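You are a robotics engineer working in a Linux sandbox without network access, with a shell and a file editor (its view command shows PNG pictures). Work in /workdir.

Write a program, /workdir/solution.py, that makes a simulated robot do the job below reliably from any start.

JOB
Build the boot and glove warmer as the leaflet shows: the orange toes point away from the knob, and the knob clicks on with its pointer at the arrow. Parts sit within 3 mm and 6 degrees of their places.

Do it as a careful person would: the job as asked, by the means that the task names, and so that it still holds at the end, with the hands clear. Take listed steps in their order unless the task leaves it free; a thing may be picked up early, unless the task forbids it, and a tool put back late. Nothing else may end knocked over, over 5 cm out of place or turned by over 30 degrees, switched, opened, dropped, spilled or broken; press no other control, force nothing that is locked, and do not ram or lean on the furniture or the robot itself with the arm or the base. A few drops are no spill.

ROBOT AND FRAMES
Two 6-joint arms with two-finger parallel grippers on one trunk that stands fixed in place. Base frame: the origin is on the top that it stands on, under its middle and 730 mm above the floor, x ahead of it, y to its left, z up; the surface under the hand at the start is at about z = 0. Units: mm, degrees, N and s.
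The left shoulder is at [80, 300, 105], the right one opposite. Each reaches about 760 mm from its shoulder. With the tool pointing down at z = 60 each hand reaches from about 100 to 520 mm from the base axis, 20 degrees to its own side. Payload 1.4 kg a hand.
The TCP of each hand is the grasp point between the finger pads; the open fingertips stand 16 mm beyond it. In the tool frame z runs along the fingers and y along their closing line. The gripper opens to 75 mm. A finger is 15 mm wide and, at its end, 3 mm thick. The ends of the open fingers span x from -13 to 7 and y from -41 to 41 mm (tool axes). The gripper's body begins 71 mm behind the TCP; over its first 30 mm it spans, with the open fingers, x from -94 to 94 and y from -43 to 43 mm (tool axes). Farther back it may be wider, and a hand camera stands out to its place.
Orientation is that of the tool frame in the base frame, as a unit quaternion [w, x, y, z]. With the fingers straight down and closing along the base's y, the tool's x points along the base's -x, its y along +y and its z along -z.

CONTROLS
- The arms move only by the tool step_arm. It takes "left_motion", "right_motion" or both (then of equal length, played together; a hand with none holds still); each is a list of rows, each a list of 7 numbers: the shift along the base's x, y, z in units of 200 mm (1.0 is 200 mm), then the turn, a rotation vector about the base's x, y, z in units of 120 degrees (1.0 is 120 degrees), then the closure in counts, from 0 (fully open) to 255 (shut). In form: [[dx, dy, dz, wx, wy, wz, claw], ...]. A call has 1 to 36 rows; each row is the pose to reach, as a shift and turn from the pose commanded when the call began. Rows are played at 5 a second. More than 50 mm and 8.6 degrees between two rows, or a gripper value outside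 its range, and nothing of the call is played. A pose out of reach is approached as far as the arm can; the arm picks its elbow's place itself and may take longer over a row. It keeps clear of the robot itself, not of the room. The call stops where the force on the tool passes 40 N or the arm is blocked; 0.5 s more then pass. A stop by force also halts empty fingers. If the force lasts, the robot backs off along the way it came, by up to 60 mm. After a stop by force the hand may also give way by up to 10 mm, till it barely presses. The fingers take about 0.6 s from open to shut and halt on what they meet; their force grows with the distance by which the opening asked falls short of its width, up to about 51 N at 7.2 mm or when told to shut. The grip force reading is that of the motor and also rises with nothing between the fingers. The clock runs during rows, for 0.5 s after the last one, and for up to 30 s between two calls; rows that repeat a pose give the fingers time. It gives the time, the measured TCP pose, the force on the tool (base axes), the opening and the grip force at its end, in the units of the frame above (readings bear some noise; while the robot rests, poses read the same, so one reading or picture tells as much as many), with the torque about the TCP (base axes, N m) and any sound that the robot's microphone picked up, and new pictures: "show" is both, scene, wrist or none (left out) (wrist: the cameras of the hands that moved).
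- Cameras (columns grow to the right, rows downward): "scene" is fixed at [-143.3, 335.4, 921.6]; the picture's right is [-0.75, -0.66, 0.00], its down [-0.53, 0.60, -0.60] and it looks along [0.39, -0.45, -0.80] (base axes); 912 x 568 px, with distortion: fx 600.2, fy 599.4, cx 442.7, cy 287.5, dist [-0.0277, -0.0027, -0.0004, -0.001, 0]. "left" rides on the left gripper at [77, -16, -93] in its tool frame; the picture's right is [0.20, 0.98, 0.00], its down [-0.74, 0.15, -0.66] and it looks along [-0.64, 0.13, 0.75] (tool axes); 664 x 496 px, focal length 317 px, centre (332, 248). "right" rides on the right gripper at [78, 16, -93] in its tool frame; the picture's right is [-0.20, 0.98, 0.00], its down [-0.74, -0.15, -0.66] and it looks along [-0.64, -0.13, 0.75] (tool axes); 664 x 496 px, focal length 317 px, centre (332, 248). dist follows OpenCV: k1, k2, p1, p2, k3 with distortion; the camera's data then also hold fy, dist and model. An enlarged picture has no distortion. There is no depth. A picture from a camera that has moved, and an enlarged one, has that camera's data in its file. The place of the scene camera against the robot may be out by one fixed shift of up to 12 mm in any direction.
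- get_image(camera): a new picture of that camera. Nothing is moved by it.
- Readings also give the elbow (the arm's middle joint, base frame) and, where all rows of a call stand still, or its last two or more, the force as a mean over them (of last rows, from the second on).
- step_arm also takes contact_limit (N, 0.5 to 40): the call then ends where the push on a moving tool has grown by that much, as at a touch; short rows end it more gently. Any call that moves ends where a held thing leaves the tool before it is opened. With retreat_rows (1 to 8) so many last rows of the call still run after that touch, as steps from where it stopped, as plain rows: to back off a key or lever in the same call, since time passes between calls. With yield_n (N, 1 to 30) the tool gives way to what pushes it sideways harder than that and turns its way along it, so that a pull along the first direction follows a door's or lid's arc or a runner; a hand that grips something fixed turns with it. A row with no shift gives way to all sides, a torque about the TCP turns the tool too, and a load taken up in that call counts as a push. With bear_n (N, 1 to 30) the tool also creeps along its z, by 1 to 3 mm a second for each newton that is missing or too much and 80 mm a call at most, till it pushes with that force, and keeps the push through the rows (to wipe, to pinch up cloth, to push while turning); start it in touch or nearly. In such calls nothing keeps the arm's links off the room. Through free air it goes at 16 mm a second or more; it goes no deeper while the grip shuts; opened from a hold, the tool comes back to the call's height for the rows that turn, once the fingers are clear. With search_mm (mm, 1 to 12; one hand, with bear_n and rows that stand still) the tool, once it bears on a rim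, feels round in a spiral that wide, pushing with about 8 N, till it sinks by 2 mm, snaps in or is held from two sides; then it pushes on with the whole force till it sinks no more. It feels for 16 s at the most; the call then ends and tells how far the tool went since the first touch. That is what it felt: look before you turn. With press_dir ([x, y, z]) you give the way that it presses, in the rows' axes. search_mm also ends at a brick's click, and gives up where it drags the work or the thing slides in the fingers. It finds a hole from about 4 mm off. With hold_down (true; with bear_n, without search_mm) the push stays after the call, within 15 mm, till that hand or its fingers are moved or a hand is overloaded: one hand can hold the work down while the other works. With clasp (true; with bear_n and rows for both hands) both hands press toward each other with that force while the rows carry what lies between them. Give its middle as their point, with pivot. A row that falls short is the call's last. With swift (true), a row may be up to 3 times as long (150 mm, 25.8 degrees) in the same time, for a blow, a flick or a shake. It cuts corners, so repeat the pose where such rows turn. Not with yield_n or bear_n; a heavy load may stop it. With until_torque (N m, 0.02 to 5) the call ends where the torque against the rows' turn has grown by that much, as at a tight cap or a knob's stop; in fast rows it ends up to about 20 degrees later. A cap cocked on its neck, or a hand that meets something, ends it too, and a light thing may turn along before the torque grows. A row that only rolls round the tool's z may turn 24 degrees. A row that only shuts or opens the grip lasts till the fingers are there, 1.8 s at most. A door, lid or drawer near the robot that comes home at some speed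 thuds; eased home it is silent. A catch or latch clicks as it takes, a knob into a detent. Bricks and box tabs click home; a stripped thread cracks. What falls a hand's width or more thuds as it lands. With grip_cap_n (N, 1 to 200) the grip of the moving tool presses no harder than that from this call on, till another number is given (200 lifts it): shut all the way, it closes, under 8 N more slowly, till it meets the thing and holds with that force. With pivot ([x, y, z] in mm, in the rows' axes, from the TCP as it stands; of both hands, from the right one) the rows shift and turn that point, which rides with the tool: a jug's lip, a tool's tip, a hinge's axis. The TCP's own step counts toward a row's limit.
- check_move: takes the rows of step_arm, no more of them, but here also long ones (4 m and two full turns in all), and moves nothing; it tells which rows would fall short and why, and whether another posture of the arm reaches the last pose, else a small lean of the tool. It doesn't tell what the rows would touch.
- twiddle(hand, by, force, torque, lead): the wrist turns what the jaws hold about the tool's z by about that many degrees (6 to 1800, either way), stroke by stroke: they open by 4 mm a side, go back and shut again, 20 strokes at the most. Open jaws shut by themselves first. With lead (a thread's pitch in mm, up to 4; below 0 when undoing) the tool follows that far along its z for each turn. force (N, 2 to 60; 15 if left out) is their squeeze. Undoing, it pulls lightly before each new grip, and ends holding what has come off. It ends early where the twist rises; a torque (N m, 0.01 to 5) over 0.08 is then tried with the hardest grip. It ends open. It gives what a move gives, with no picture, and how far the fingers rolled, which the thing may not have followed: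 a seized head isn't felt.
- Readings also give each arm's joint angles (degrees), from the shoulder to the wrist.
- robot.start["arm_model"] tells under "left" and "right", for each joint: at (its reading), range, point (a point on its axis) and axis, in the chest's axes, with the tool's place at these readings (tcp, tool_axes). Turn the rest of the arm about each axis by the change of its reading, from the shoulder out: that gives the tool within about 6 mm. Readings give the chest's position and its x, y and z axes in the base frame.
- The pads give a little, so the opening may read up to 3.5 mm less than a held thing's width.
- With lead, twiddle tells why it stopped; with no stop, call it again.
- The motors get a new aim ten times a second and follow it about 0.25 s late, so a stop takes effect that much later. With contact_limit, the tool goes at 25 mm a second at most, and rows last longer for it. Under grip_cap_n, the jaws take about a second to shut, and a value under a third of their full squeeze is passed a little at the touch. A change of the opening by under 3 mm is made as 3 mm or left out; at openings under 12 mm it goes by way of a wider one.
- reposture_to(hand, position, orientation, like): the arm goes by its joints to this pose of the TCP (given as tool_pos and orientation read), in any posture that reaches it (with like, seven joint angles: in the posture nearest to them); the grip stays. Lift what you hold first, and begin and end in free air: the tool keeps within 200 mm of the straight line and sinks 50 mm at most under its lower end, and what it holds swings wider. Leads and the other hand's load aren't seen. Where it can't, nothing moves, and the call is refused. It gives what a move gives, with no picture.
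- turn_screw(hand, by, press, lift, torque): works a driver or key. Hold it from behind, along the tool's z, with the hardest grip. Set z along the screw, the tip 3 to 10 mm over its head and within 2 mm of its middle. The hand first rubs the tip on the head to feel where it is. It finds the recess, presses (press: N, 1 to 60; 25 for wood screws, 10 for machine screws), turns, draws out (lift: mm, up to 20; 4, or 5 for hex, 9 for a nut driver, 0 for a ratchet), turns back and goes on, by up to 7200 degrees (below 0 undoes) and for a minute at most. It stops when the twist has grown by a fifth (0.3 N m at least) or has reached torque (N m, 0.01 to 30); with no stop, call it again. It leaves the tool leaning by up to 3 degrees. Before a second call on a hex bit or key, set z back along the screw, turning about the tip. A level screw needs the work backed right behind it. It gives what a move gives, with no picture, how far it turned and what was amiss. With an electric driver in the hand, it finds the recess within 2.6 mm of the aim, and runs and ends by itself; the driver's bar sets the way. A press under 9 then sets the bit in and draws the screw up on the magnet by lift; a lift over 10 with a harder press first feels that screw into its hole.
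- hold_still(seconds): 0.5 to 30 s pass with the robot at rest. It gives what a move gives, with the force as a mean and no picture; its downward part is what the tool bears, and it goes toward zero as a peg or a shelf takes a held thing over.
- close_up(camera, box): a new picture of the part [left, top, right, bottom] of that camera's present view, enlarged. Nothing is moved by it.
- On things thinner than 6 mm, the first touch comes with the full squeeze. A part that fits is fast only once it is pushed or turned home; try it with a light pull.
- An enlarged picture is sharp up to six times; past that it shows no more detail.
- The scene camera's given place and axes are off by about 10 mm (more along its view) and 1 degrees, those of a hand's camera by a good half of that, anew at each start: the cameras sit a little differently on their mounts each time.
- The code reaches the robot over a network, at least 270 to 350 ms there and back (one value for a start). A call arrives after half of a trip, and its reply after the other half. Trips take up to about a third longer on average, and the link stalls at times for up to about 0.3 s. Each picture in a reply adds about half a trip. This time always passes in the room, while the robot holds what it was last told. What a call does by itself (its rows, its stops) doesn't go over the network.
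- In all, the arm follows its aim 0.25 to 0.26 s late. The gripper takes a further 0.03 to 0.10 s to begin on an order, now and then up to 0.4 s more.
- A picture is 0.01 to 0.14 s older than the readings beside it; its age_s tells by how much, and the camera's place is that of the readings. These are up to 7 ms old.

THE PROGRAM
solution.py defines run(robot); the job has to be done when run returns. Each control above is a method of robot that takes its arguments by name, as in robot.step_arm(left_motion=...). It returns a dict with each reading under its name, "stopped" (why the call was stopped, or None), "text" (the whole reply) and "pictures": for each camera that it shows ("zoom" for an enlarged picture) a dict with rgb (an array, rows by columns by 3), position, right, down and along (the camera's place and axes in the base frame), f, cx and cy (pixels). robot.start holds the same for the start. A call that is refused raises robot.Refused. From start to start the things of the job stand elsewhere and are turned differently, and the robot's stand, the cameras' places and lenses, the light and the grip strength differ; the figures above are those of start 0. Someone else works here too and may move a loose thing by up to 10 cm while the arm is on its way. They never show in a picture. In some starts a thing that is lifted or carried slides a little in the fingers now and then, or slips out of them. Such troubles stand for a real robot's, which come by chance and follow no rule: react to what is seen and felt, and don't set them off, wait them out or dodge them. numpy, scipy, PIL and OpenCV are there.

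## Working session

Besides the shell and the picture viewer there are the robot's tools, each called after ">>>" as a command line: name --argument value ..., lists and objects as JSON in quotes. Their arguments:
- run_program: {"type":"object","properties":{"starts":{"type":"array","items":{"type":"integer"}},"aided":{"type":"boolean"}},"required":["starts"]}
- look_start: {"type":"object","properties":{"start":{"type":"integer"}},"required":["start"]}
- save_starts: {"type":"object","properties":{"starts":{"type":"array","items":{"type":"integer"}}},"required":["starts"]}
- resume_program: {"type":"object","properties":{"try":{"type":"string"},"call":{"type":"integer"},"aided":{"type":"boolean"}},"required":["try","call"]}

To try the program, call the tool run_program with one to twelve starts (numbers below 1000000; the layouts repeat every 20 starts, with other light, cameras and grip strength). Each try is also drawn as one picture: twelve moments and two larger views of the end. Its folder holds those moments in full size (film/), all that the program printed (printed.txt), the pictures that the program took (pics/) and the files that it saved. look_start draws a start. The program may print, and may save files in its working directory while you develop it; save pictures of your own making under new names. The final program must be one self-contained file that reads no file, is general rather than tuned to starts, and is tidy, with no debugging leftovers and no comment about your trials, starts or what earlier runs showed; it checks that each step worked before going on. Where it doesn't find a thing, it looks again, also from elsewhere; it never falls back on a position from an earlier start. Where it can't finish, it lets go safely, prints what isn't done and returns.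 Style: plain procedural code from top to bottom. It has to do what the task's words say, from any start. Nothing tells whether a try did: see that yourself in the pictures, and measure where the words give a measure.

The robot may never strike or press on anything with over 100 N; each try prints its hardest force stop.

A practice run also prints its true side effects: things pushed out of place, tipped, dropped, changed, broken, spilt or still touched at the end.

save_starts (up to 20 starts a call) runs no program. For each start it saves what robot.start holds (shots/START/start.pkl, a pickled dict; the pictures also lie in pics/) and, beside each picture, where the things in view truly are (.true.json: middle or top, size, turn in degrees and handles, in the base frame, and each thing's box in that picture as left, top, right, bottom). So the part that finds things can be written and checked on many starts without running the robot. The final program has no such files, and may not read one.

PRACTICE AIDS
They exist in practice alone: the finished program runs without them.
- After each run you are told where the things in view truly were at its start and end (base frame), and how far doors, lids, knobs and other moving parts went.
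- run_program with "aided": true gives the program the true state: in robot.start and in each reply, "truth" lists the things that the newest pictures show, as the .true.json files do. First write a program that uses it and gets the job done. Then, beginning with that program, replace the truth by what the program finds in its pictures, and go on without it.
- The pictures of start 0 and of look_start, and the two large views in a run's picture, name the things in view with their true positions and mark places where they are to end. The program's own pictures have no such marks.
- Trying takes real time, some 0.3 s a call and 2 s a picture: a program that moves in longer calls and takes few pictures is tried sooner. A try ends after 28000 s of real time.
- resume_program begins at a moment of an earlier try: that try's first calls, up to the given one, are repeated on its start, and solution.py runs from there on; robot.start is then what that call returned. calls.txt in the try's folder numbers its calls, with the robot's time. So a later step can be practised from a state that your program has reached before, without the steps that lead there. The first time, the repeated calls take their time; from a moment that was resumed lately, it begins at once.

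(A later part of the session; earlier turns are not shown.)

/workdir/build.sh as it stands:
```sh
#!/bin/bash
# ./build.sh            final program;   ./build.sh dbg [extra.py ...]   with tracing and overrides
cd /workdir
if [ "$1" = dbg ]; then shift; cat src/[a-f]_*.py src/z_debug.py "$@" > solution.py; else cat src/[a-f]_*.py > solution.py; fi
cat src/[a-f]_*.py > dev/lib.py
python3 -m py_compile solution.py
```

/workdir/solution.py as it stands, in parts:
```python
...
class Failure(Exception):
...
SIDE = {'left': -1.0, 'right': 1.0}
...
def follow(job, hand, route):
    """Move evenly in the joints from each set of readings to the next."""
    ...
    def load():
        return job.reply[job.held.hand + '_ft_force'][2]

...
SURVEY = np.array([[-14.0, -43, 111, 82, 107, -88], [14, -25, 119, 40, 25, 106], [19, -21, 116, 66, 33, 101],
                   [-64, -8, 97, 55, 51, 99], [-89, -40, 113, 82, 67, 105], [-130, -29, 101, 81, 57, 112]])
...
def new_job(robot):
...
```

>>> run_program --starts '[500,501,502,503,504,507,508,511]'

```text
start 500: the program ran to its end; ended at 776 s after 432 calls; force stops 0; side effects: none; picture: runs/031_start500/film.png
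truly, at the start (base frame, mm): short tube middle [159.0, 9.0, 44.0], turned 46.0 degrees; short tube middle [425.0, -105.0, 44.0], turned -100.0 degrees; short tube middle [232.0, -528.0, 44.0], turned -67.0 degrees; short tube middle [267.0, -423.0, 44.0], turned -81.0 degrees; long tube middle [149.0, 214.0, 59.0], turned -169.0 degrees; boot nozzle middle [40.0, 112.0, 28.0], turned -9.0 degrees; glove nozzle middle [228.0, 117.0, 32.0], turned -14.0 degrees; long tube middle [472.0, -568.0, 59.0], turned 45.0 degrees; boot nozzle middle [146.0, -458.0, 28.0], turned -113.0 degrees; glove nozzle middle [415.0, -452.0, 32.0], turned -16.0 degrees; air filter middle [312.0, 27.0, 36.0], turned 5.0 degrees; timer knob middle [385.0, -527.0, 9.0], turned -1.0 degrees; work glove box middle [400.0, 395.0, 40.0], turned -92.0 degrees; snow boot box middle [400.0, -795.0, 60.0], turned -88.0 degrees; filter rest middle [312.0, 27.0, 9.0], turned 5.0 degrees; flower pot middle [680.0, 420.0, 60.0], turned -90.0 degrees
truly, at the end (base frame, mm): short tube middle [219.0, -103.0, 104.0], turned 31.0 degrees; short tube middle [219.0, -297.0, 104.0], turned -114.0 degrees; short tube middle [297.0, -255.0, 104.0], turned -6.0 degrees; short tube middle [296.0, -145.0, 104.0], turned -21.0 degrees; long tube middle [297.0, -255.0, 189.0], turned 162.0 degrees; boot nozzle middle [311.0, -144.0, 258.0], turned -90.0 degrees; glove nozzle middle [219.0, -297.0, 162.0], turned -102.0 degrees; long tube middle [296.0, -145.0, 189.0], turned 105.0 degrees; boot nozzle middle [312.0, -255.0, 258.0], turned -90.0 degrees; glove nozzle middle [220.0, -103.0, 162.0], turned 45.0 degrees; air filter middle [251.0, -199.0, 51.0], turned 90.0 degrees; timer knob middle [209.0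, -200.0, 69.0], turned -89.0 degrees
The warmer is built.

start 501: the program ran to its end; ended at 690 s after 383 calls; force stops 0; side effects: none; picture: runs/031_start501/film.png
truly, at the start (base frame, mm): short tube middle [390.0, 13.0, 44.0], turned 14.0 degrees; short tube middle [419.0, -163.0, 44.0], turned -103.0 degrees; short tube middle [459.0, -415.0, 44.0], turned 51.0 degrees; short tube middle [361.0, -311.0, 44.0], turned 15.0 degrees; long tube middle [282.0, 190.0, 59.0], turned -126.0 degrees; boot nozzle middle [451.0, 161.0, 28.0], turned -128.0 degrees; glove nozzle middle [130.0, 47.0, 32.0], turned 7.0 degrees; long tube middle [195.0, -308.0, 59.0], turned 138.0 degrees; boot nozzle middle [328.0, -470.0, 28.0], turned -29.0 degrees; glove nozzle middle [81.0, -77.0, 32.0], turned -53.0 degrees; air filter middle [254.0, 78.0, 36.0], turned 3.0 degrees; timer knob middle [266.0, -325.0, 9.0], turned 132.0 degrees; work glove box middle [400.0, 495.0, 40.0], turned -92.0 degrees; warmer base middle [255.0, -100.0, 39.0], turned -90.0 degrees; filter rest middle [254.0, 78.0, 9.0], turned 3.0 degrees; leaflet middle [617.0, -109.0, 133.0], turned -89.0 degrees
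truly, at the end (base frame, mm): short tube middle [219.0, -197.0, 104.0], turned -1.0 degrees; short tube middle [297.0, -45.0, 104.0], turned -148.0 degrees; short tube middle [219.0, -3.0, 104.0], turned 127.0 degrees; short tube middle [297.0, -155.0, 104.0], turned 46.0 degrees; long tube middle [297.0, -45.0, 189.0], turned -142.0 degrees; boot nozzle middle [313.0, -45.0, 258.0], turned -89.0 degrees; glove nozzle middle [220.0, -4.0, 162.0], turned -22.0 degrees; long tube middle [297.0, -155.0, 189.0], turned -162.0 degrees; boot nozzle middle [313.0, -154.0, 258.0], turned -90.0 degrees; glove nozzle middle [220.0, -197.0, 162.0], turned -158.0 degrees; air filter middle [251.0, -100.0, 51.0], turned -90.0 degrees; timer knob middle [209.0, -100.0, 69.0], turned -90.0 degrees; snow boot box middle [400.0, -695.0, 60.0], turned -88.0 degrees
The warmer is built.

start 502: the program ran to its end; ended at 735 s after 421 calls; force stops 0; side effects: none; picture: runs/031_start502/film.png
truly, at the start (base frame, mm): short tube middle [404.0, 294.0, 44.0], turned 81.0 degrees; short tube middle [217.0, 679.0, 44.0], turned -66.0 degrees; short tube middle [411.0, -25.0, 44.0], turned -18.0 degrees; short tube middle [149.0, 16.0, 44.0], turned 116.0 degrees; long tube middle [403.0, 390.0, 59.0], turned 35.0 degrees; boot nozzle middle [245.0, 513.0, 28.0], turned 69.0 degrees; glove nozzle middle [137.0, 764.0, 32.0], turned 75.0 degrees; long tube middle [294.0, 54.0, 59.0], turned 125.0 degrees; boot nozzle middle [313.0, -113.0, 28.0], turned 89.0 degrees; glove nozzle middle [399.0, 142.0, 32.0], turned 47.0 degrees; air filter middle [82.0, 436.0, 36.0], turned 11.0 degrees; timer knob middle [175.0, 99.0, 9.0], turned 175.0 degrees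; warmer base middle [255.0, 300.0, 39.0], turned -90.0 degrees; leaflet middle [587.0, 265.0, 133.0], turned -81.0 degrees; snow boot box middle [401.0, -295.0, 60.0], turned -88.0 degrees; filter rest middle [82.0, 436.0, 9.0], turned 11.0 degrees
truly, at the end (base frame, mm): short tube middle [219.0, 397.0, 104.0], turned -129.0 degrees; short tube middle [297.0, 245.0, 104.0], turned -156.0 degrees; short tube middle [219.0, 202.0, 104.0], turned 12.0 degrees; short tube middle [297.0, 355.0, 104.0], turned -154.0 degrees; long tube middle [298.0, 354.0, 189.0], turned 79.0 degrees; boot nozzle middle [313.0, 355.0, 258.0], turned -91.0 degrees; glove nozzle middle [219.0, 202.0, 162.0], turned -30.0 degrees; long tube middle [297.0, 244.0, 189.0], turned 155.0 degrees; boot nozzle middle [312.0, 244.0, 258.0], turned -91.0 degrees; glove nozzle middle [220.0, 397.0, 162.0], turned 77.0 degrees; air filter middle [251.0, 300.0, 51.0], turned -90.0 degrees; timer knob middle [209.0, 300.0, 69.0], turned -91.0 degrees; filter rest middle [82.0, 436.0, 9.0], turned 11.0 degrees
The warmer is built.

start 503: the program ran to its end; ended at 728 s after 400 calls; force stops 0; side effects: none; picture: runs/031_start503/film.png
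truly, at the start (base frame, mm): short tube middle [350.0, -448.0, 44.0], turned -160.0 degrees; short tube middle [342.0, -280.0, 44.0], turned -111.0 degrees; short tube middle [340.0, -535.0, 44.0], turned 26.0 degrees; short tube middle [119.0, -566.0, 44.0], turned 6.0 degrees; long tube middle [367.0, -127.0, 59.0], turned -10.0 degrees; boot nozzle middle [35.0, -106.0, 28.0], turned -148.0 degrees; glove nozzle middle [93.0, -22.0, 32.0], turned 91.0 degrees; long tube middle [191.0, -708.0, 59.0], turned -167.0 degrees; boot nozzle middle [103.0, -759.0, 28.0], turned -2.0 degrees; glove nozzle middle [242.0, -554.0, 32.0], turned -132.0 degrees; air filter middle [275.0, -151.0, 36.0], turned -1.0 degrees; timer knob middle [281.0, -669.0, 9.0], turned 72.0 degrees; work glove box middle [350.0, 245.0, 40.0], turned -92.0 degrees; leaflet middle [545.0, -276.0, 133.0], turned -91.0 degrees; warmer base middle [205.0, -350.0, 39.0], turned -90.0 degrees; filter rest middle [275.0, -151.0, 9.0], turned -1.0 degrees
truly, at the end (base frame, mm): short tube middle [169.0, -446.0, 104.0], turned -145.0 degrees; short tube middle [169.0, -253.0, 104.0], turned -96.0 degrees; short tube middle [247.0, -295.0, 104.0], turned 85.0 degrees; short tube middle [247.0, -405.0, 104.0], turned 51.0 degrees; long tube middle [247.0, -405.0, 189.0], turned -71.0 degrees; boot nozzle middle [262.0, -405.0, 258.0], turned -90.0 degrees; glove nozzle middle [170.0, -253.0, 162.0], turned -180.0 degrees; boot nozzle middle [263.0, -295.0, 258.0], turned -90.0 degrees; glove nozzle middle [169.0, -446.0, 162.0], turned -72.0 degrees; timer knob middle [159.0, -350.0, 69.0], turned -91.0 degrees; warmer base middle [205.0, -350.0, 39.0], turned -90.0 degrees
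The warmer is built.

start 504: the program ran to its end; ended at 865 s after 468 calls; force stops 0; side effects: none; picture: runs/031_start504/film.png
truly, at the start (base frame, mm): short tube middle [354.0, 310.0, 44.0], turned -138.0 degrees; short tube middle [91.0, 48.0, 44.0], turned 92.0 degrees; short tube middle [296.0, -140.0, 44.0], turned 43.0 degrees; short tube middle [80.0, -147.0, 44.0], turned -71.0 degrees; long tube middle [418.0, 174.0, 59.0], turned -75.0 degrees; boot nozzle middle [152.0, 416.0, 28.0], turned 159.0 degrees; glove nozzle middle [31.0, 153.0, 32.0], turned -118.0 degrees; long tube middle [156.0, -326.0, 59.0], turned 166.0 degrees; boot nozzle middle [421.0, -141.0, 28.0], turned 57.0 degrees; glove nozzle middle [195.0, -227.0, 32.0], turned -124.0 degrees; air filter middle [205.0, 241.0, 36.0], turned 27.0 degrees; timer knob middle [458.0, 62.0, 9.0], turned 145.0 degrees; filter rest middle [205.0, 241.0, 9.0], turned 27.0 degrees; snow boot box middle [400.0, -545.0, 60.0], turned -88.0 degrees; leaflet middle [628.0, 127.0, 133.0], turned -90.0 degrees; warmer base middle [255.0, 50.0, 39.0], turned -90.0 degrees
truly, at the end (base frame, mm): short tube middle [297.0, 105.0, 104.0], turned -177.0 degrees; short tube middle [297.0, -5.0, 104.0], turned 93.0 degrees; long tube middle [298.0, -5.0, 189.0], turned -105.0 degrees; boot nozzle middle [312.0, 105.0, 258.0], turned -89.0 degrees; long tube middle [296.0, 105.0, 189.0], turned -136.0 degrees; boot nozzle middle [313.0, -4.0, 258.0], turned -89.0 degrees; glove nozzle middle [220.0, -48.0, 162.0], turned -108.0 degrees; work glove box middle [400.0, 645.0, 40.0], turned -92.0 degrees
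long tube: the left arm was held up on its way
long tube: the left arm was held up on its way
The warmer is built.

start 507: the program ran to its end; ended at 782 s after 426 calls; force stops 0; side effects: none; picture: runs/031_start507/film.png
truly, at the start (base frame, mm): short tube middle [401.0, 366.0, 44.0], turned -60.0 degrees; short tube middle [54.0, 148.0, 44.0], turned -10.0 degrees; short tube middle [330.0, -141.0, 44.0], turned 152.0 degrees; short tube middle [208.0, -102.0, 44.0], turned 124.0 degrees; long tube middle [268.0, 629.0, 59.0], turned 82.0 degrees; boot nozzle middle [191.0, 511.0, 28.0], turned 97.0 degrees; glove nozzle middle [43.0, 473.0, 32.0], turned -108.0 degrees; long tube middle [219.0, 18.0, 59.0], turned 65.0 degrees; boot nozzle middle [194.0, -228.0, 28.0], turned 7.0 degrees; glove nozzle middle [296.0, -71.0, 32.0], turned -84.0 degrees; air filter middle [260.0, 369.0, 36.0], turned -1.0 degrees; timer knob middle [368.0, 25.0, 9.0], turned 128.0 degrees; filter rest middle [260.0, 369.0, 9.0], turned -1.0 degrees; snow boot box middle [337.0, -403.0, 60.0], turned -95.0 degrees; warmer base middle [205.0, 200.0, 39.0], turned -90.0 degrees; leaflet middle [513.0, 76.0, 133.0], turned -93.0 degrees
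truly, at the end (base frame, mm): short tube middle [247.0, 145.0, 104.0], turned -120.0 degrees; short tube middle [169.0, 297.0, 104.0], turned 80.0 degrees; short tube middle [169.0, 103.0, 104.0], turned 153.0 degrees; short tube middle [247.0, 255.0, 104.0], turned 169.0 degrees; long tube middle [247.0, 144.0, 189.0], turned -31.0 degrees; boot nozzle middle [262.0, 255.0, 258.0], turned -90.0 degrees; glove nozzle middle [168.0, 297.0, 162.0], turned -108.0 degrees; long tube middle [247.0, 255.0, 189.0], turned 80.0 degrees; boot nozzle middle [262.0, 144.0, 258.0], turned -89.0 degrees; glove nozzle middle [169.0, 104.0, 162.0], turned -55.0 degrees; air filter middle [201.0, 199.0, 51.0], turned -90.0 degrees; timer knob middle [159.0, 200.0, 69.0], turned -89.0 degrees; work glove box middle [350.0, 795.0, 40.0], turned -92.0 degrees; filter rest middle [260.0, 369.0, 9.0], turned 0.0 degrees
The warmer is built.

start 508: the program ran to its end; ended at 873 s after 442 calls; force stops 0; side effects: none; picture: runs/031_start508/film.png
truly, at the start (base frame, mm): short tube middle [300.0, 98.0, 44.0], turned -155.0 degrees; short tube middle [414.0, 119.0, 44.0], turned 69.0 degrees; short tube middle [430.0, -365.0, 44.0], turned 92.0 degrees; short tube middle [448.0, -254.0, 44.0], turned 54.0 degrees; long tube middle [265.0, 198.0, 59.0], turned -31.0 degrees; boot nozzle middle [84.0, -113.0, 28.0], turned -177.0 degrees; glove nozzle middle [161.0, 43.0, 32.0], turned -108.0 degrees; long tube middle [302.0, -479.0, 59.0], turned -146.0 degrees; boot nozzle middle [214.0, -374.0, 28.0], turned 87.0 degrees; glove nozzle middle [459.0, -483.0, 32.0], turned 137.0 degrees; air filter middle [259.0, -15.0, 36.0], turned 9.0 degrees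; work glove box middle [400.0, 395.0, 40.0], turned -92.0 degrees; flower pot middle [680.0, 420.0, 60.0], turned -90.0 degrees; snow boot box middle [400.0, -795.0, 60.0], turned -88.0 degrees; filter rest middle [259.0, -15.0, 9.0], turned 9.0 degrees; warmer base middle [255.0, -200.0, 39.0], turned -90.0 degrees
truly, at the end (base frame, mm): short tube middle [220.0, -103.0, 104.0], turned 174.0 degrees; short tube middle [220.0, -297.0, 104.0], turned -6.0 degrees; short tube middle [297.0, -145.0, 104.0], turned 123.0 degrees; short tube middle [298.0, -255.0, 104.0], turned 68.0 degrees; long tube middle [298.0, -255.0, 189.0], turned -77.0 degrees; boot nozzle middle [314.0, -255.0, 258.0], turned -90.0 degrees; glove nozzle middle [220.0, -296.0, 162.0], turned 162.0 degrees; long tube middle [298.0, -145.0, 189.0], turned -86.0 degrees; boot nozzle middle [313.0, -145.0, 258.0], turned -90.0 degrees; glove nozzle middle [220.0, -103.0, 162.0], turned -148.0 degrees; air filter middle [251.0, -201.0, 51.0], turned -90.0 degrees; timer knob middle [209.0, -200.0, 69.0], turned -90.0 degrees; snow boot box middle [400.0, -795.0, 60.0], turned -88.0 degrees
The warmer is built.

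start 511: the program ran to its end; ended at 765 s after 418 calls; force stops 0; side effects: none; picture: runs/031_start511/film.png
truly, at the start (base frame, mm): short tube middle [335.0, -19.0, 44.0], turned 106.0 degrees; short tube middle [-22.0, -195.0, 44.0], turned -70.0 degrees; short tube middle [384.0, -310.0, 44.0], turned 138.0 degrees; short tube middle [407.0, -672.0, 44.0], turned 113.0 degrees; long tube middle [373.0, -211.0, 59.0], turned 60.0 degrees; boot nozzle middle [84.0, -104.0, 28.0], turned -131.0 degrees; glove nozzle middle [222.0, -22.0, 32.0], turned 11.0 degrees; long tube middle [372.0, -506.0, 59.0], turned -160.0 degrees; boot nozzle middle [3.0, -431.0, 28.0], turned -60.0 degrees; glove nozzle middle [4.0, -500.0, 32.0], turned 167.0 degrees; timer knob middle [213.0, -633.0, 9.0], turned 170.0 degrees; work glove box middle [350.0, 245.0, 40.0], turned -92.0 degrees; leaflet middle [563.0, -373.0, 133.0], turned -94.0 degrees; warmer base middle [205.0, -350.0, 39.0], turned -90.0 degrees; flower pot middle [630.0, 270.0, 60.0], turned -90.0 degrees
truly, at the end (base frame, mm): short tube middle [247.0, -405.0, 104.0], turned 31.0 degrees; short tube middle [169.0, -254.0, 104.0], turned -174.0 degrees; short tube middle [170.0, -447.0, 104.0], turned 168.0 degrees; short tube middle [247.0, -295.0, 104.0], turned 143.0 degrees; long tube middle [246.0, -405.0, 189.0], turned 16.0 degrees; boot nozzle middle [261.0, -404.0, 258.0], turned -90.0 degrees; glove nozzle middle [169.0, -254.0, 162.0], turned -4.0 degrees; long tube middle [246.0, -294.0, 189.0], turned -101.0 degrees; boot nozzle middle [261.0, -294.0, 258.0], turned -90.0 degrees; glove nozzle middle [170.0, -447.0, 162.0], turned -178.0 degrees;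 air filter middle [202.0, -350.0, 51.0], turned -90.0 degrees; timer knob middle [159.0, -350.0, 69.0], turned -90.0 degrees; warmer base middle [205.0, -350.0, 39.0], turned -90.0 degrees
The warmer is built.
```

View /workdir/runs/031_start504/film.png

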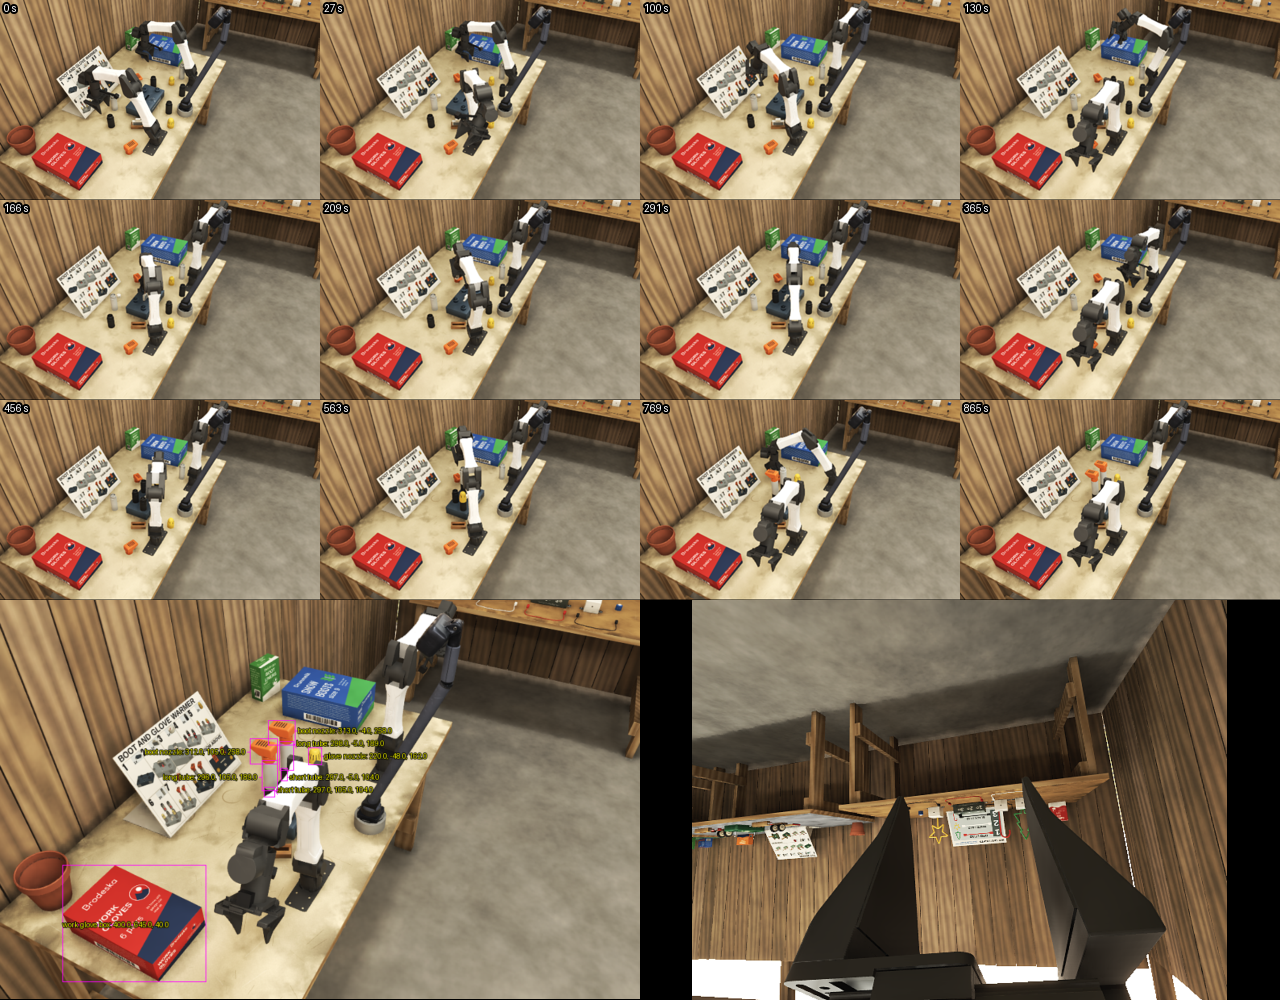

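```bash
cd /workdir; for s in 503 504; do ls runs/031_start$s/pics | wc -l; ls runs/031_start$s/pics | grep png | tr '\n' ' '; echo; ls runs/031_start$s/film | tr '\n' ' '; tail -12 runs/031_start$s/calls.txt; done
```

```text
254
000_left.png 000_right.png 000_scene.png 003_left.png 008_left.png 010_left.png 013_left.png 015_left.png 018_left.png 022_right.png 026_right.png 028_right.png 031_right.png 033_right.png 036_right.png 041_right.png 045_right.png 050_right.png 053_right.png 055_right.png 059_right.png 064_right.png 066_right.png 076_right.png 079_right.png 083_right.png 085_right.png 087_right.png 091_right.png 097_right.png 101_right.png 112_right.png 115_right.png 118_right.png 121_right.png 124_right.png 127_right.png 132_right.png 134_right.png 140_right.png 143_right.png 146_right.png 148_right.png 151_right.png 154_right.png 159_right.png 161_right.png 165_right.png 168_right.png 173_right.png 175_right.png 177_right.png 180_right.png 185_right.png 187_right.png 193_right.png 197_right.png 201_right.png 203_right.png 205_right.png 209_right.png 213_right.png 215_right.png 220_right.png 223_right.png 227_right.png 229_right.png 232_right.png 235_right.png 239_right.png 241_right.png 247_right.png 250_right.png 257_left.png 259_left.png 261_left.png 264_left.png 268_left.png 271_left.png 280_left.png 283_left.png 290_right.png 292_right.png 294_right.png 297_right.png 302_right.png 304_right.png 309_right.png 312_right.png 316_right.png 318_right.png 322_right.png 325_right.png 329_right.png 331_right.png 336_right.png 340_right.png 344_right.png 348_right.png 351_right.png 354_right.png 358_right.png 360_right.png 365_right.png 370_right.png 372_right.png 375_right.png 378_right.png 382_right.png 384_right.png 388_right.png 391_right.png 396_right.png 398_right.png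 400_right.png 403_right.png 408_right.png 410_right.png 416_right.png 420_right.png 422_right.png 424_right.png 427_right.png 431_right.png 433_right.png 438_right.png 441_right.png 
00_0s.png 01_27s.png 02_55s.png 03_117s.png 04_148s.png 05_193s.png 06_241s.png 07_301s.png 08_372s.png 09_486s.png 10_605s.png 11_728s.png 389 710.7 s step_arm
390 712.2 s step_arm
391 713.9 s step_arm
392 715.2 s step_arm
393 716.3 s step_arm
394 718.1 s step_arm
395 719.7 s step_arm
396 720.7 s step_arm
397 722.3 s step_arm
398 726.0 s step_arm
399 727.0 s step_arm
400 728.1 s step_arm
264
000_left.png 000_right.png 000_scene.png 003_left.png 008_left.png 010_left.png 013_left.png 015_left.png 018_left.png 022_right.png 026_right.png 028_right.png 031_right.png 033_right.png 036_right.png 043_left.png 051_right.png 057_left.png 059_left.png 061_left.png 065_left.png 070_left.png 074_left.png 087_left.png 091_left.png 094_left.png 096_left.png 099_left.png 101_left.png 104_left.png 109_left.png 112_left.png 122_left.png 126_left.png 130_left.png 132_left.png 135_left.png 138_left.png 142_left.png 146_left.png 152_left.png 155_left.png 159_left.png 162_left.png 164_left.png 168_left.png 172_left.png 174_left.png 178_left.png 182_left.png 186_left.png 188_left.png 191_left.png 195_left.png 199_left.png 201_left.png 207_left.png 210_left.png 217_right.png 220_right.png 223_right.png 226_right.png 231_right.png 234_right.png 240_right.png 243_right.png 251_left.png 255_left.png 257_left.png 261_left.png 265_left.png 268_left.png 274_left.png 278_left.png 285_right.png 290_right.png 292_right.png 295_right.png 299_right.png 301_right.png 305_right.png 309_right.png 316_left.png 318_left.png 322_left.png 325_left.png 329_left.png 331_left.png 340_left.png 344_left.png 347_left.png 352_left.png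 359_left.png 362_left.png 370_left.png 376_left.png 379_left.png 382_left.png 385_left.png 387_left.png 397_left.png 400_left.png 405_left.png 407_left.png 409_left.png 412_left.png 415_left.png 419_left.png 426_left.png 431_left.png 433_left.png 435_left.png 438_left.png 444_left.png 446_left.png 450_left.png 453_left.png 459_right.png 462_right.png 464_right.png 468_right.png 471_right.png 473_right.png 478_right.png 487_left.png 490_left.png 493_left.png 496_left.png 500_left.png 503_left.png 508_left.png 511_left.png 
00_0s.png 01_27s.png 02_100s.png 03_130s.png 04_166s.png 05_209s.png 06_291s.png 07_365s.png 08_456s.png 09_563s.png 10_769s.png 11_865s.png 457 845.0 s step_arm
458 846.7 s step_arm
459 848.1 s step_arm
460 849.1 s step_arm
461 850.1 s step_arm
462 851.9 s step_arm
463 853.6 s step_arm
464 854.6 s step_arm
465 856.9 s step_arm
466 860.7 s step_arm
467 864.1 s step_arm
468 865.1 s step_arm
```

```bash
cd /workdir && cat > tmp/last.py <<'E'
import sys, glob, cv2, numpy as np
rows=[]
for spec in sys.argv[1:]:
    run, nums = spec.split(':')
    ims=[cv2.resize(cv2.imread(glob.glob(f'runs/{run}/pics/{int(n):03d}_*.png')[0]),(498,372),interpolation=cv2.INTER_AREA) for n in nums.split(',')]
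    rows.append(np.hstack(ims))
cv2.imwrite('tmp/last.png',np.vstack(rows))
E
python3 tmp/last.py 031_start504:450,453,511 031_start504:112,146,352 031_start503:101,365,441
```

```text
(no output)
```

View /workdir/tmp/last.png

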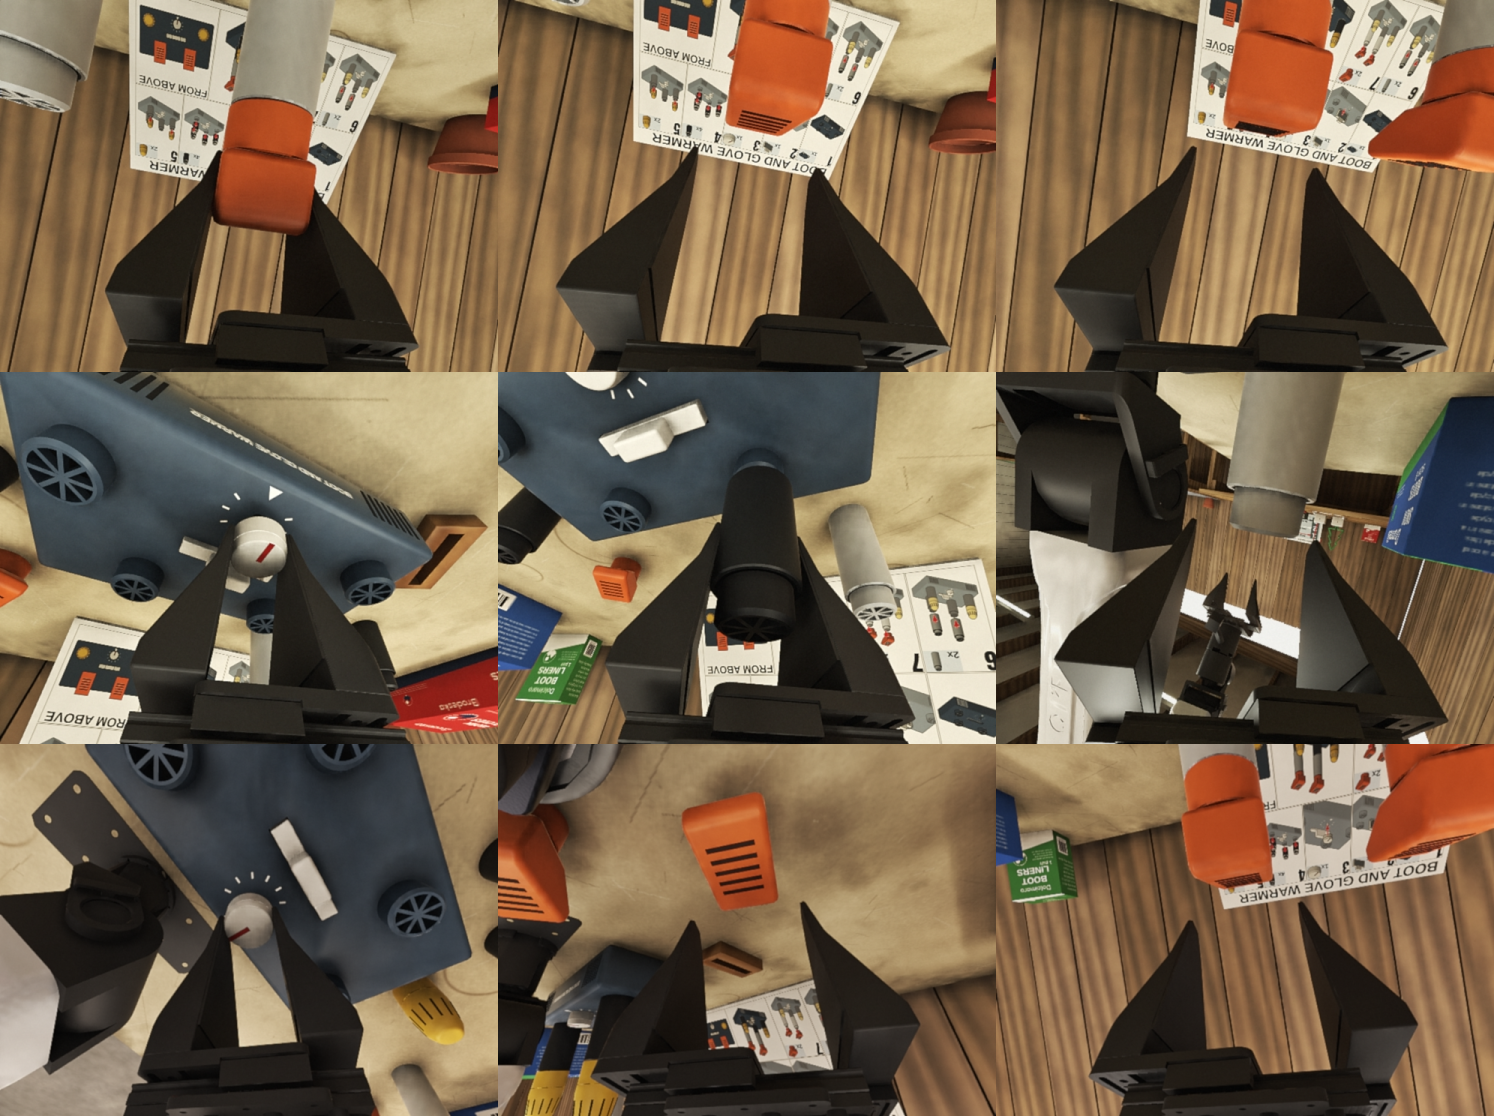

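```bash
cd /workdir && grep -n "PARKED =" src/*.py && cat > tmp/inspect.py <<'E'


def run(robot):
    job = new_job(robot)
    seen = {}
    for hand in SIDE:
        follow(job, hand, [SURVEY[-1]])
    for camera in ('scene',):
        for t in robot.get_image(camera=camera).get('truth', []):
            pass
E
mv tmp/inspect.py tmp/aside.py; cat tmp/solution_030.py tmp/aside.py > solution.py; python3 -m py_compile solution.py
```

```text
src/e_motion.py:14:PARKED = np.array([-95.0, 0, 80, 64, 90, 0])
```

>>> resume_program --try "031_start504" --call 468

```text
start 504: the program ran to its end; ended at 875 s after 3 calls; force stops 0; side effects: none; picture: runs/032_start504/film.png
truly, at the start (base frame, mm): short tube middle [354.0, 310.0, 44.0], turned -138.0 degrees; short tube middle [91.0, 48.0, 44.0], turned 92.0 degrees; short tube middle [296.0, -140.0, 44.0], turned 43.0 degrees; short tube middle [80.0, -147.0, 44.0], turned -71.0 degrees; long tube middle [418.0, 174.0, 59.0], turned -75.0 degrees; boot nozzle middle [152.0, 416.0, 28.0], turned 159.0 degrees; glove nozzle middle [31.0, 153.0, 32.0], turned -118.0 degrees; long tube middle [156.0, -326.0, 59.0], turned 166.0 degrees; boot nozzle middle [421.0, -141.0, 28.0], turned 57.0 degrees; glove nozzle middle [195.0, -227.0, 32.0], turned -124.0 degrees; air filter middle [205.0, 241.0, 36.0], turned 27.0 degrees; timer knob middle [458.0, 62.0, 9.0], turned 145.0 degrees; filter rest middle [205.0, 241.0, 9.0], turned 27.0 degrees; snow boot box middle [400.0, -545.0, 60.0], turned -88.0 degrees; leaflet middle [628.0, 127.0, 133.0], turned -90.0 degrees; warmer base middle [255.0, 50.0, 39.0], turned -90.0 degrees
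truly, at the end (base frame, mm): short tube middle [297.0, 105.0, 104.0], turned -177.0 degrees; short tube middle [297.0, -5.0, 104.0], turned 93.0 degrees; short tube middle [219.0, 147.0, 104.0], turned 5.0 degrees; long tube middle [298.0, -5.0, 189.0], turned -105.0 degrees; boot nozzle middle [312.0, 105.0, 258.0], turned -89.0 degrees; glove nozzle middle [220.0, 147.0, 162.0], turned -178.0 degrees; long tube middle [296.0, 105.0, 189.0], turned -136.0 degrees; boot nozzle middle [313.0, -4.0, 258.0], turned -89.0 degrees
```

>>> resume_program --try "031_start503" --call 400

```text
start 503: the program ran to its end; ended at 738 s after 3 calls; force stops 0; side effects: none; picture: runs/033_start503/film.png
truly, at the start (base frame, mm): short tube middle [350.0, -448.0, 44.0], turned -160.0 degrees; short tube middle [342.0, -280.0, 44.0], turned -111.0 degrees; short tube middle [340.0, -535.0, 44.0], turned 26.0 degrees; short tube middle [119.0, -566.0, 44.0], turned 6.0 degrees; long tube middle [367.0, -127.0, 59.0], turned -10.0 degrees; boot nozzle middle [35.0, -106.0, 28.0], turned -148.0 degrees; glove nozzle middle [93.0, -22.0, 32.0], turned 91.0 degrees; long tube middle [191.0, -708.0, 59.0], turned -167.0 degrees; boot nozzle middle [103.0, -759.0, 28.0], turned -2.0 degrees; glove nozzle middle [242.0, -554.0, 32.0], turned -132.0 degrees; air filter middle [275.0, -151.0, 36.0], turned -1.0 degrees; timer knob middle [281.0, -669.0, 9.0], turned 72.0 degrees; work glove box middle [350.0, 245.0, 40.0], turned -92.0 degrees; leaflet middle [545.0, -276.0, 133.0], turned -91.0 degrees; warmer base middle [205.0, -350.0, 39.0], turned -90.0 degrees; filter rest middle [275.0, -151.0, 9.0], turned -1.0 degrees
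truly, at the end (base frame, mm): short tube middle [169.0, -446.0, 104.0], turned -145.0 degrees; short tube middle [169.0, -253.0, 104.0], turned -96.0 degrees; short tube middle [247.0, -295.0, 104.0], turned 85.0 degrees; short tube middle [247.0, -405.0, 104.0], turned 51.0 degrees; long tube middle [247.0, -405.0, 189.0], turned -71.0 degrees; boot nozzle middle [262.0, -405.0, 258.0], turned -90.0 degrees; glove nozzle middle [170.0, -253.0, 162.0], turned -180.0 degrees; long tube middle [248.0, -295.0, 189.0], turned -92.0 degrees; boot nozzle middle [263.0, -295.0, 258.0], turned -90.0 degrees; glove nozzle middle [169.0, -446.0, 162.0], turned -72.0 degrees; air filter middle [201.0, -351.0, 51.0], turned -90.0 degrees; timer knob middle [159.0, -350.0, 69.0], turned -91.0 degrees; warmer base middle [205.0, -350.0, 39.0], turned -90.0 degrees
```

```bash
cd /workdir && cat > tmp/aside.py <<'E'


def run(robot):
    job = new_job(robot)
    seen = set()
    for q in SURVEY[[3, 2, 1, 0]]:
        follow(job, 'right', [q])
        for t in robot.get_image(camera='right').get('truth', []):
            text = str({k: v for k, v in t.items() if k in ('name', 'middle', 'turn')}) if isinstance(t, dict) else str(t)[:80]
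            if any(w in text for w in ('knob', 'air filter', 'short')):
                seen.add(text)
    print('\n'.join(sorted(seen))[:1500])
E
cat tmp/solution_030.py tmp/aside.py > solution.py; python3 -m py_compile solution.py; python3 -c "
import json,glob
f=sorted(glob.glob('shots/4/pics/*scene.true.json'))[0]
print(str(json.load(open(f)))[:400])"
```

```text
{'time_s': 0.0, 'things': [{'name': 'short tube', 'centre': [354.0, 310.0, 44.0], 'size': [42.0, 42.0, 88.0], 'yaw': -138.0, 'tilt': 0, 'foot_top_z': [0.0, 88.0], 'box': [431, 180, 451, 223]}, {'name': 'short tube', 'centre': [91.0, 48.0, 44.0], 'size': [42.0, 42.0, 88.0], 'yaw': 92.0, 'tilt': 0, 'foot_top_z': [0.0, 88.0], 'box': [427, 326, 452, 373]}, {'name': 'short tube', 'centre': [296.0, -140
```

```bash
cd /workdir && sed -i "s/('name', 'middle', 'turn')/('name', 'centre', 'yaw', 'tilt')/" tmp/aside.py && grep -n "truth" src/z_debug.py | head -5; cat tmp/solution_030.py tmp/aside.py > solution.py; python3 -m py_compile solution.py
```

```text
6:DBG = SimpleNamespace(n=0, job=None, looks=0, truth=[], log=open('trace.txt', 'w'), fits=[], calls=open('calls.pkl', 'wb'), zoom=False, resume=None, t0=time.time(), limit=3600, max_looks=220)
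27:            if 'truth' in r and r.get('pictures'):
28:                DBG.truth = r['truth']
34:                extra = [l for l in r['text'].split('\n') if not l.startswith(('left_', 'right_', 'chest', 't:', 'truth', 'stopped')) and 'joints allow' not in l and len(l) < 400 and l]
57:def truth_of(kind, T):
```

>>> resume_program --try "031_start504" --call 468 --aided true

```text
start 504: the program ran to its end; ended at 883 s after 9 calls; force stops 0; side effects: none; picture: runs/034_start504/film.png
truly, at the start (base frame, mm): short tube middle [354.0, 310.0, 44.0], turned -138.0 degrees; short tube middle [91.0, 48.0, 44.0], turned 92.0 degrees; short tube middle [296.0, -140.0, 44.0], turned 43.0 degrees; short tube middle [80.0, -147.0, 44.0], turned -71.0 degrees; long tube middle [418.0, 174.0, 59.0], turned -75.0 degrees; boot nozzle middle [152.0, 416.0, 28.0], turned 159.0 degrees; glove nozzle middle [31.0, 153.0, 32.0], turned -118.0 degrees; long tube middle [156.0, -326.0, 59.0], turned 166.0 degrees; boot nozzle middle [421.0, -141.0, 28.0], turned 57.0 degrees; glove nozzle middle [195.0, -227.0, 32.0], turned -124.0 degrees; air filter middle [205.0, 241.0, 36.0], turned 27.0 degrees; timer knob middle [458.0, 62.0, 9.0], turned 145.0 degrees; filter rest middle [205.0, 241.0, 9.0], turned 27.0 degrees; snow boot box middle [400.0, -545.0, 60.0], turned -88.0 degrees; leaflet middle [628.0, 127.0, 133.0], turned -90.0 degrees; warmer base middle [255.0, 50.0, 39.0], turned -90.0 degrees
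truly, at the end (base frame, mm): short tube middle [297.0, 105.0, 104.0], turned -177.0 degrees; short tube middle [297.0, -5.0, 104.0], turned 93.0 degrees; long tube middle [298.0, -5.0, 189.0], turned -105.0 degrees; boot nozzle middle [312.0, 105.0, 258.0], turned -89.0 degrees; long tube middle [296.0, 105.0, 189.0], turned -136.0 degrees; boot nozzle middle [313.0, -4.0, 258.0], turned -89.0 degrees; glove nozzle middle [220.0, -48.0, 162.0], turned -108.0 degrees; snow boot box middle [400.0, -545.0, 60.0], turned -88.0 degrees; work glove box middle [400.0, 645.0, 40.0], turned -92.0 degrees
{'name': 'air filter', 'centre': [251.0, 50.0, 52.0], 'yaw': -90.0, 'tilt': 1}
{'name': 'short tube', 'centre': [219.0, -48.0, 104.0], 'yaw': 44.0, 'tilt': 0}
{'name': 'short tube', 'centre': [219.0, 147.0, 104.0], 'yaw': 5.0, 'tilt': 0}
{'name': 'short tube', 'centre': [297.0, -5.0, 104.0], 'yaw': 93.0, 'tilt': 0}
{'name': 'short tube', 'centre': [297.0, 105.0, 104.0], 'yaw': -177.0, 'tilt': 0}
{'name': 'timer knob', 'centre': [209.0, 50.0, 69.0], 'yaw': -91.0, 'tilt': 0}
```

```bash
cd /workdir && ./build.sh && md5sum solution.py tmp/solution_030.py
```

```text
90c7025219b9a87adcc0360a45113e8a  solution.py
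90c7025219b9a87adcc0360a45113e8a  tmp/solution_030.py
```

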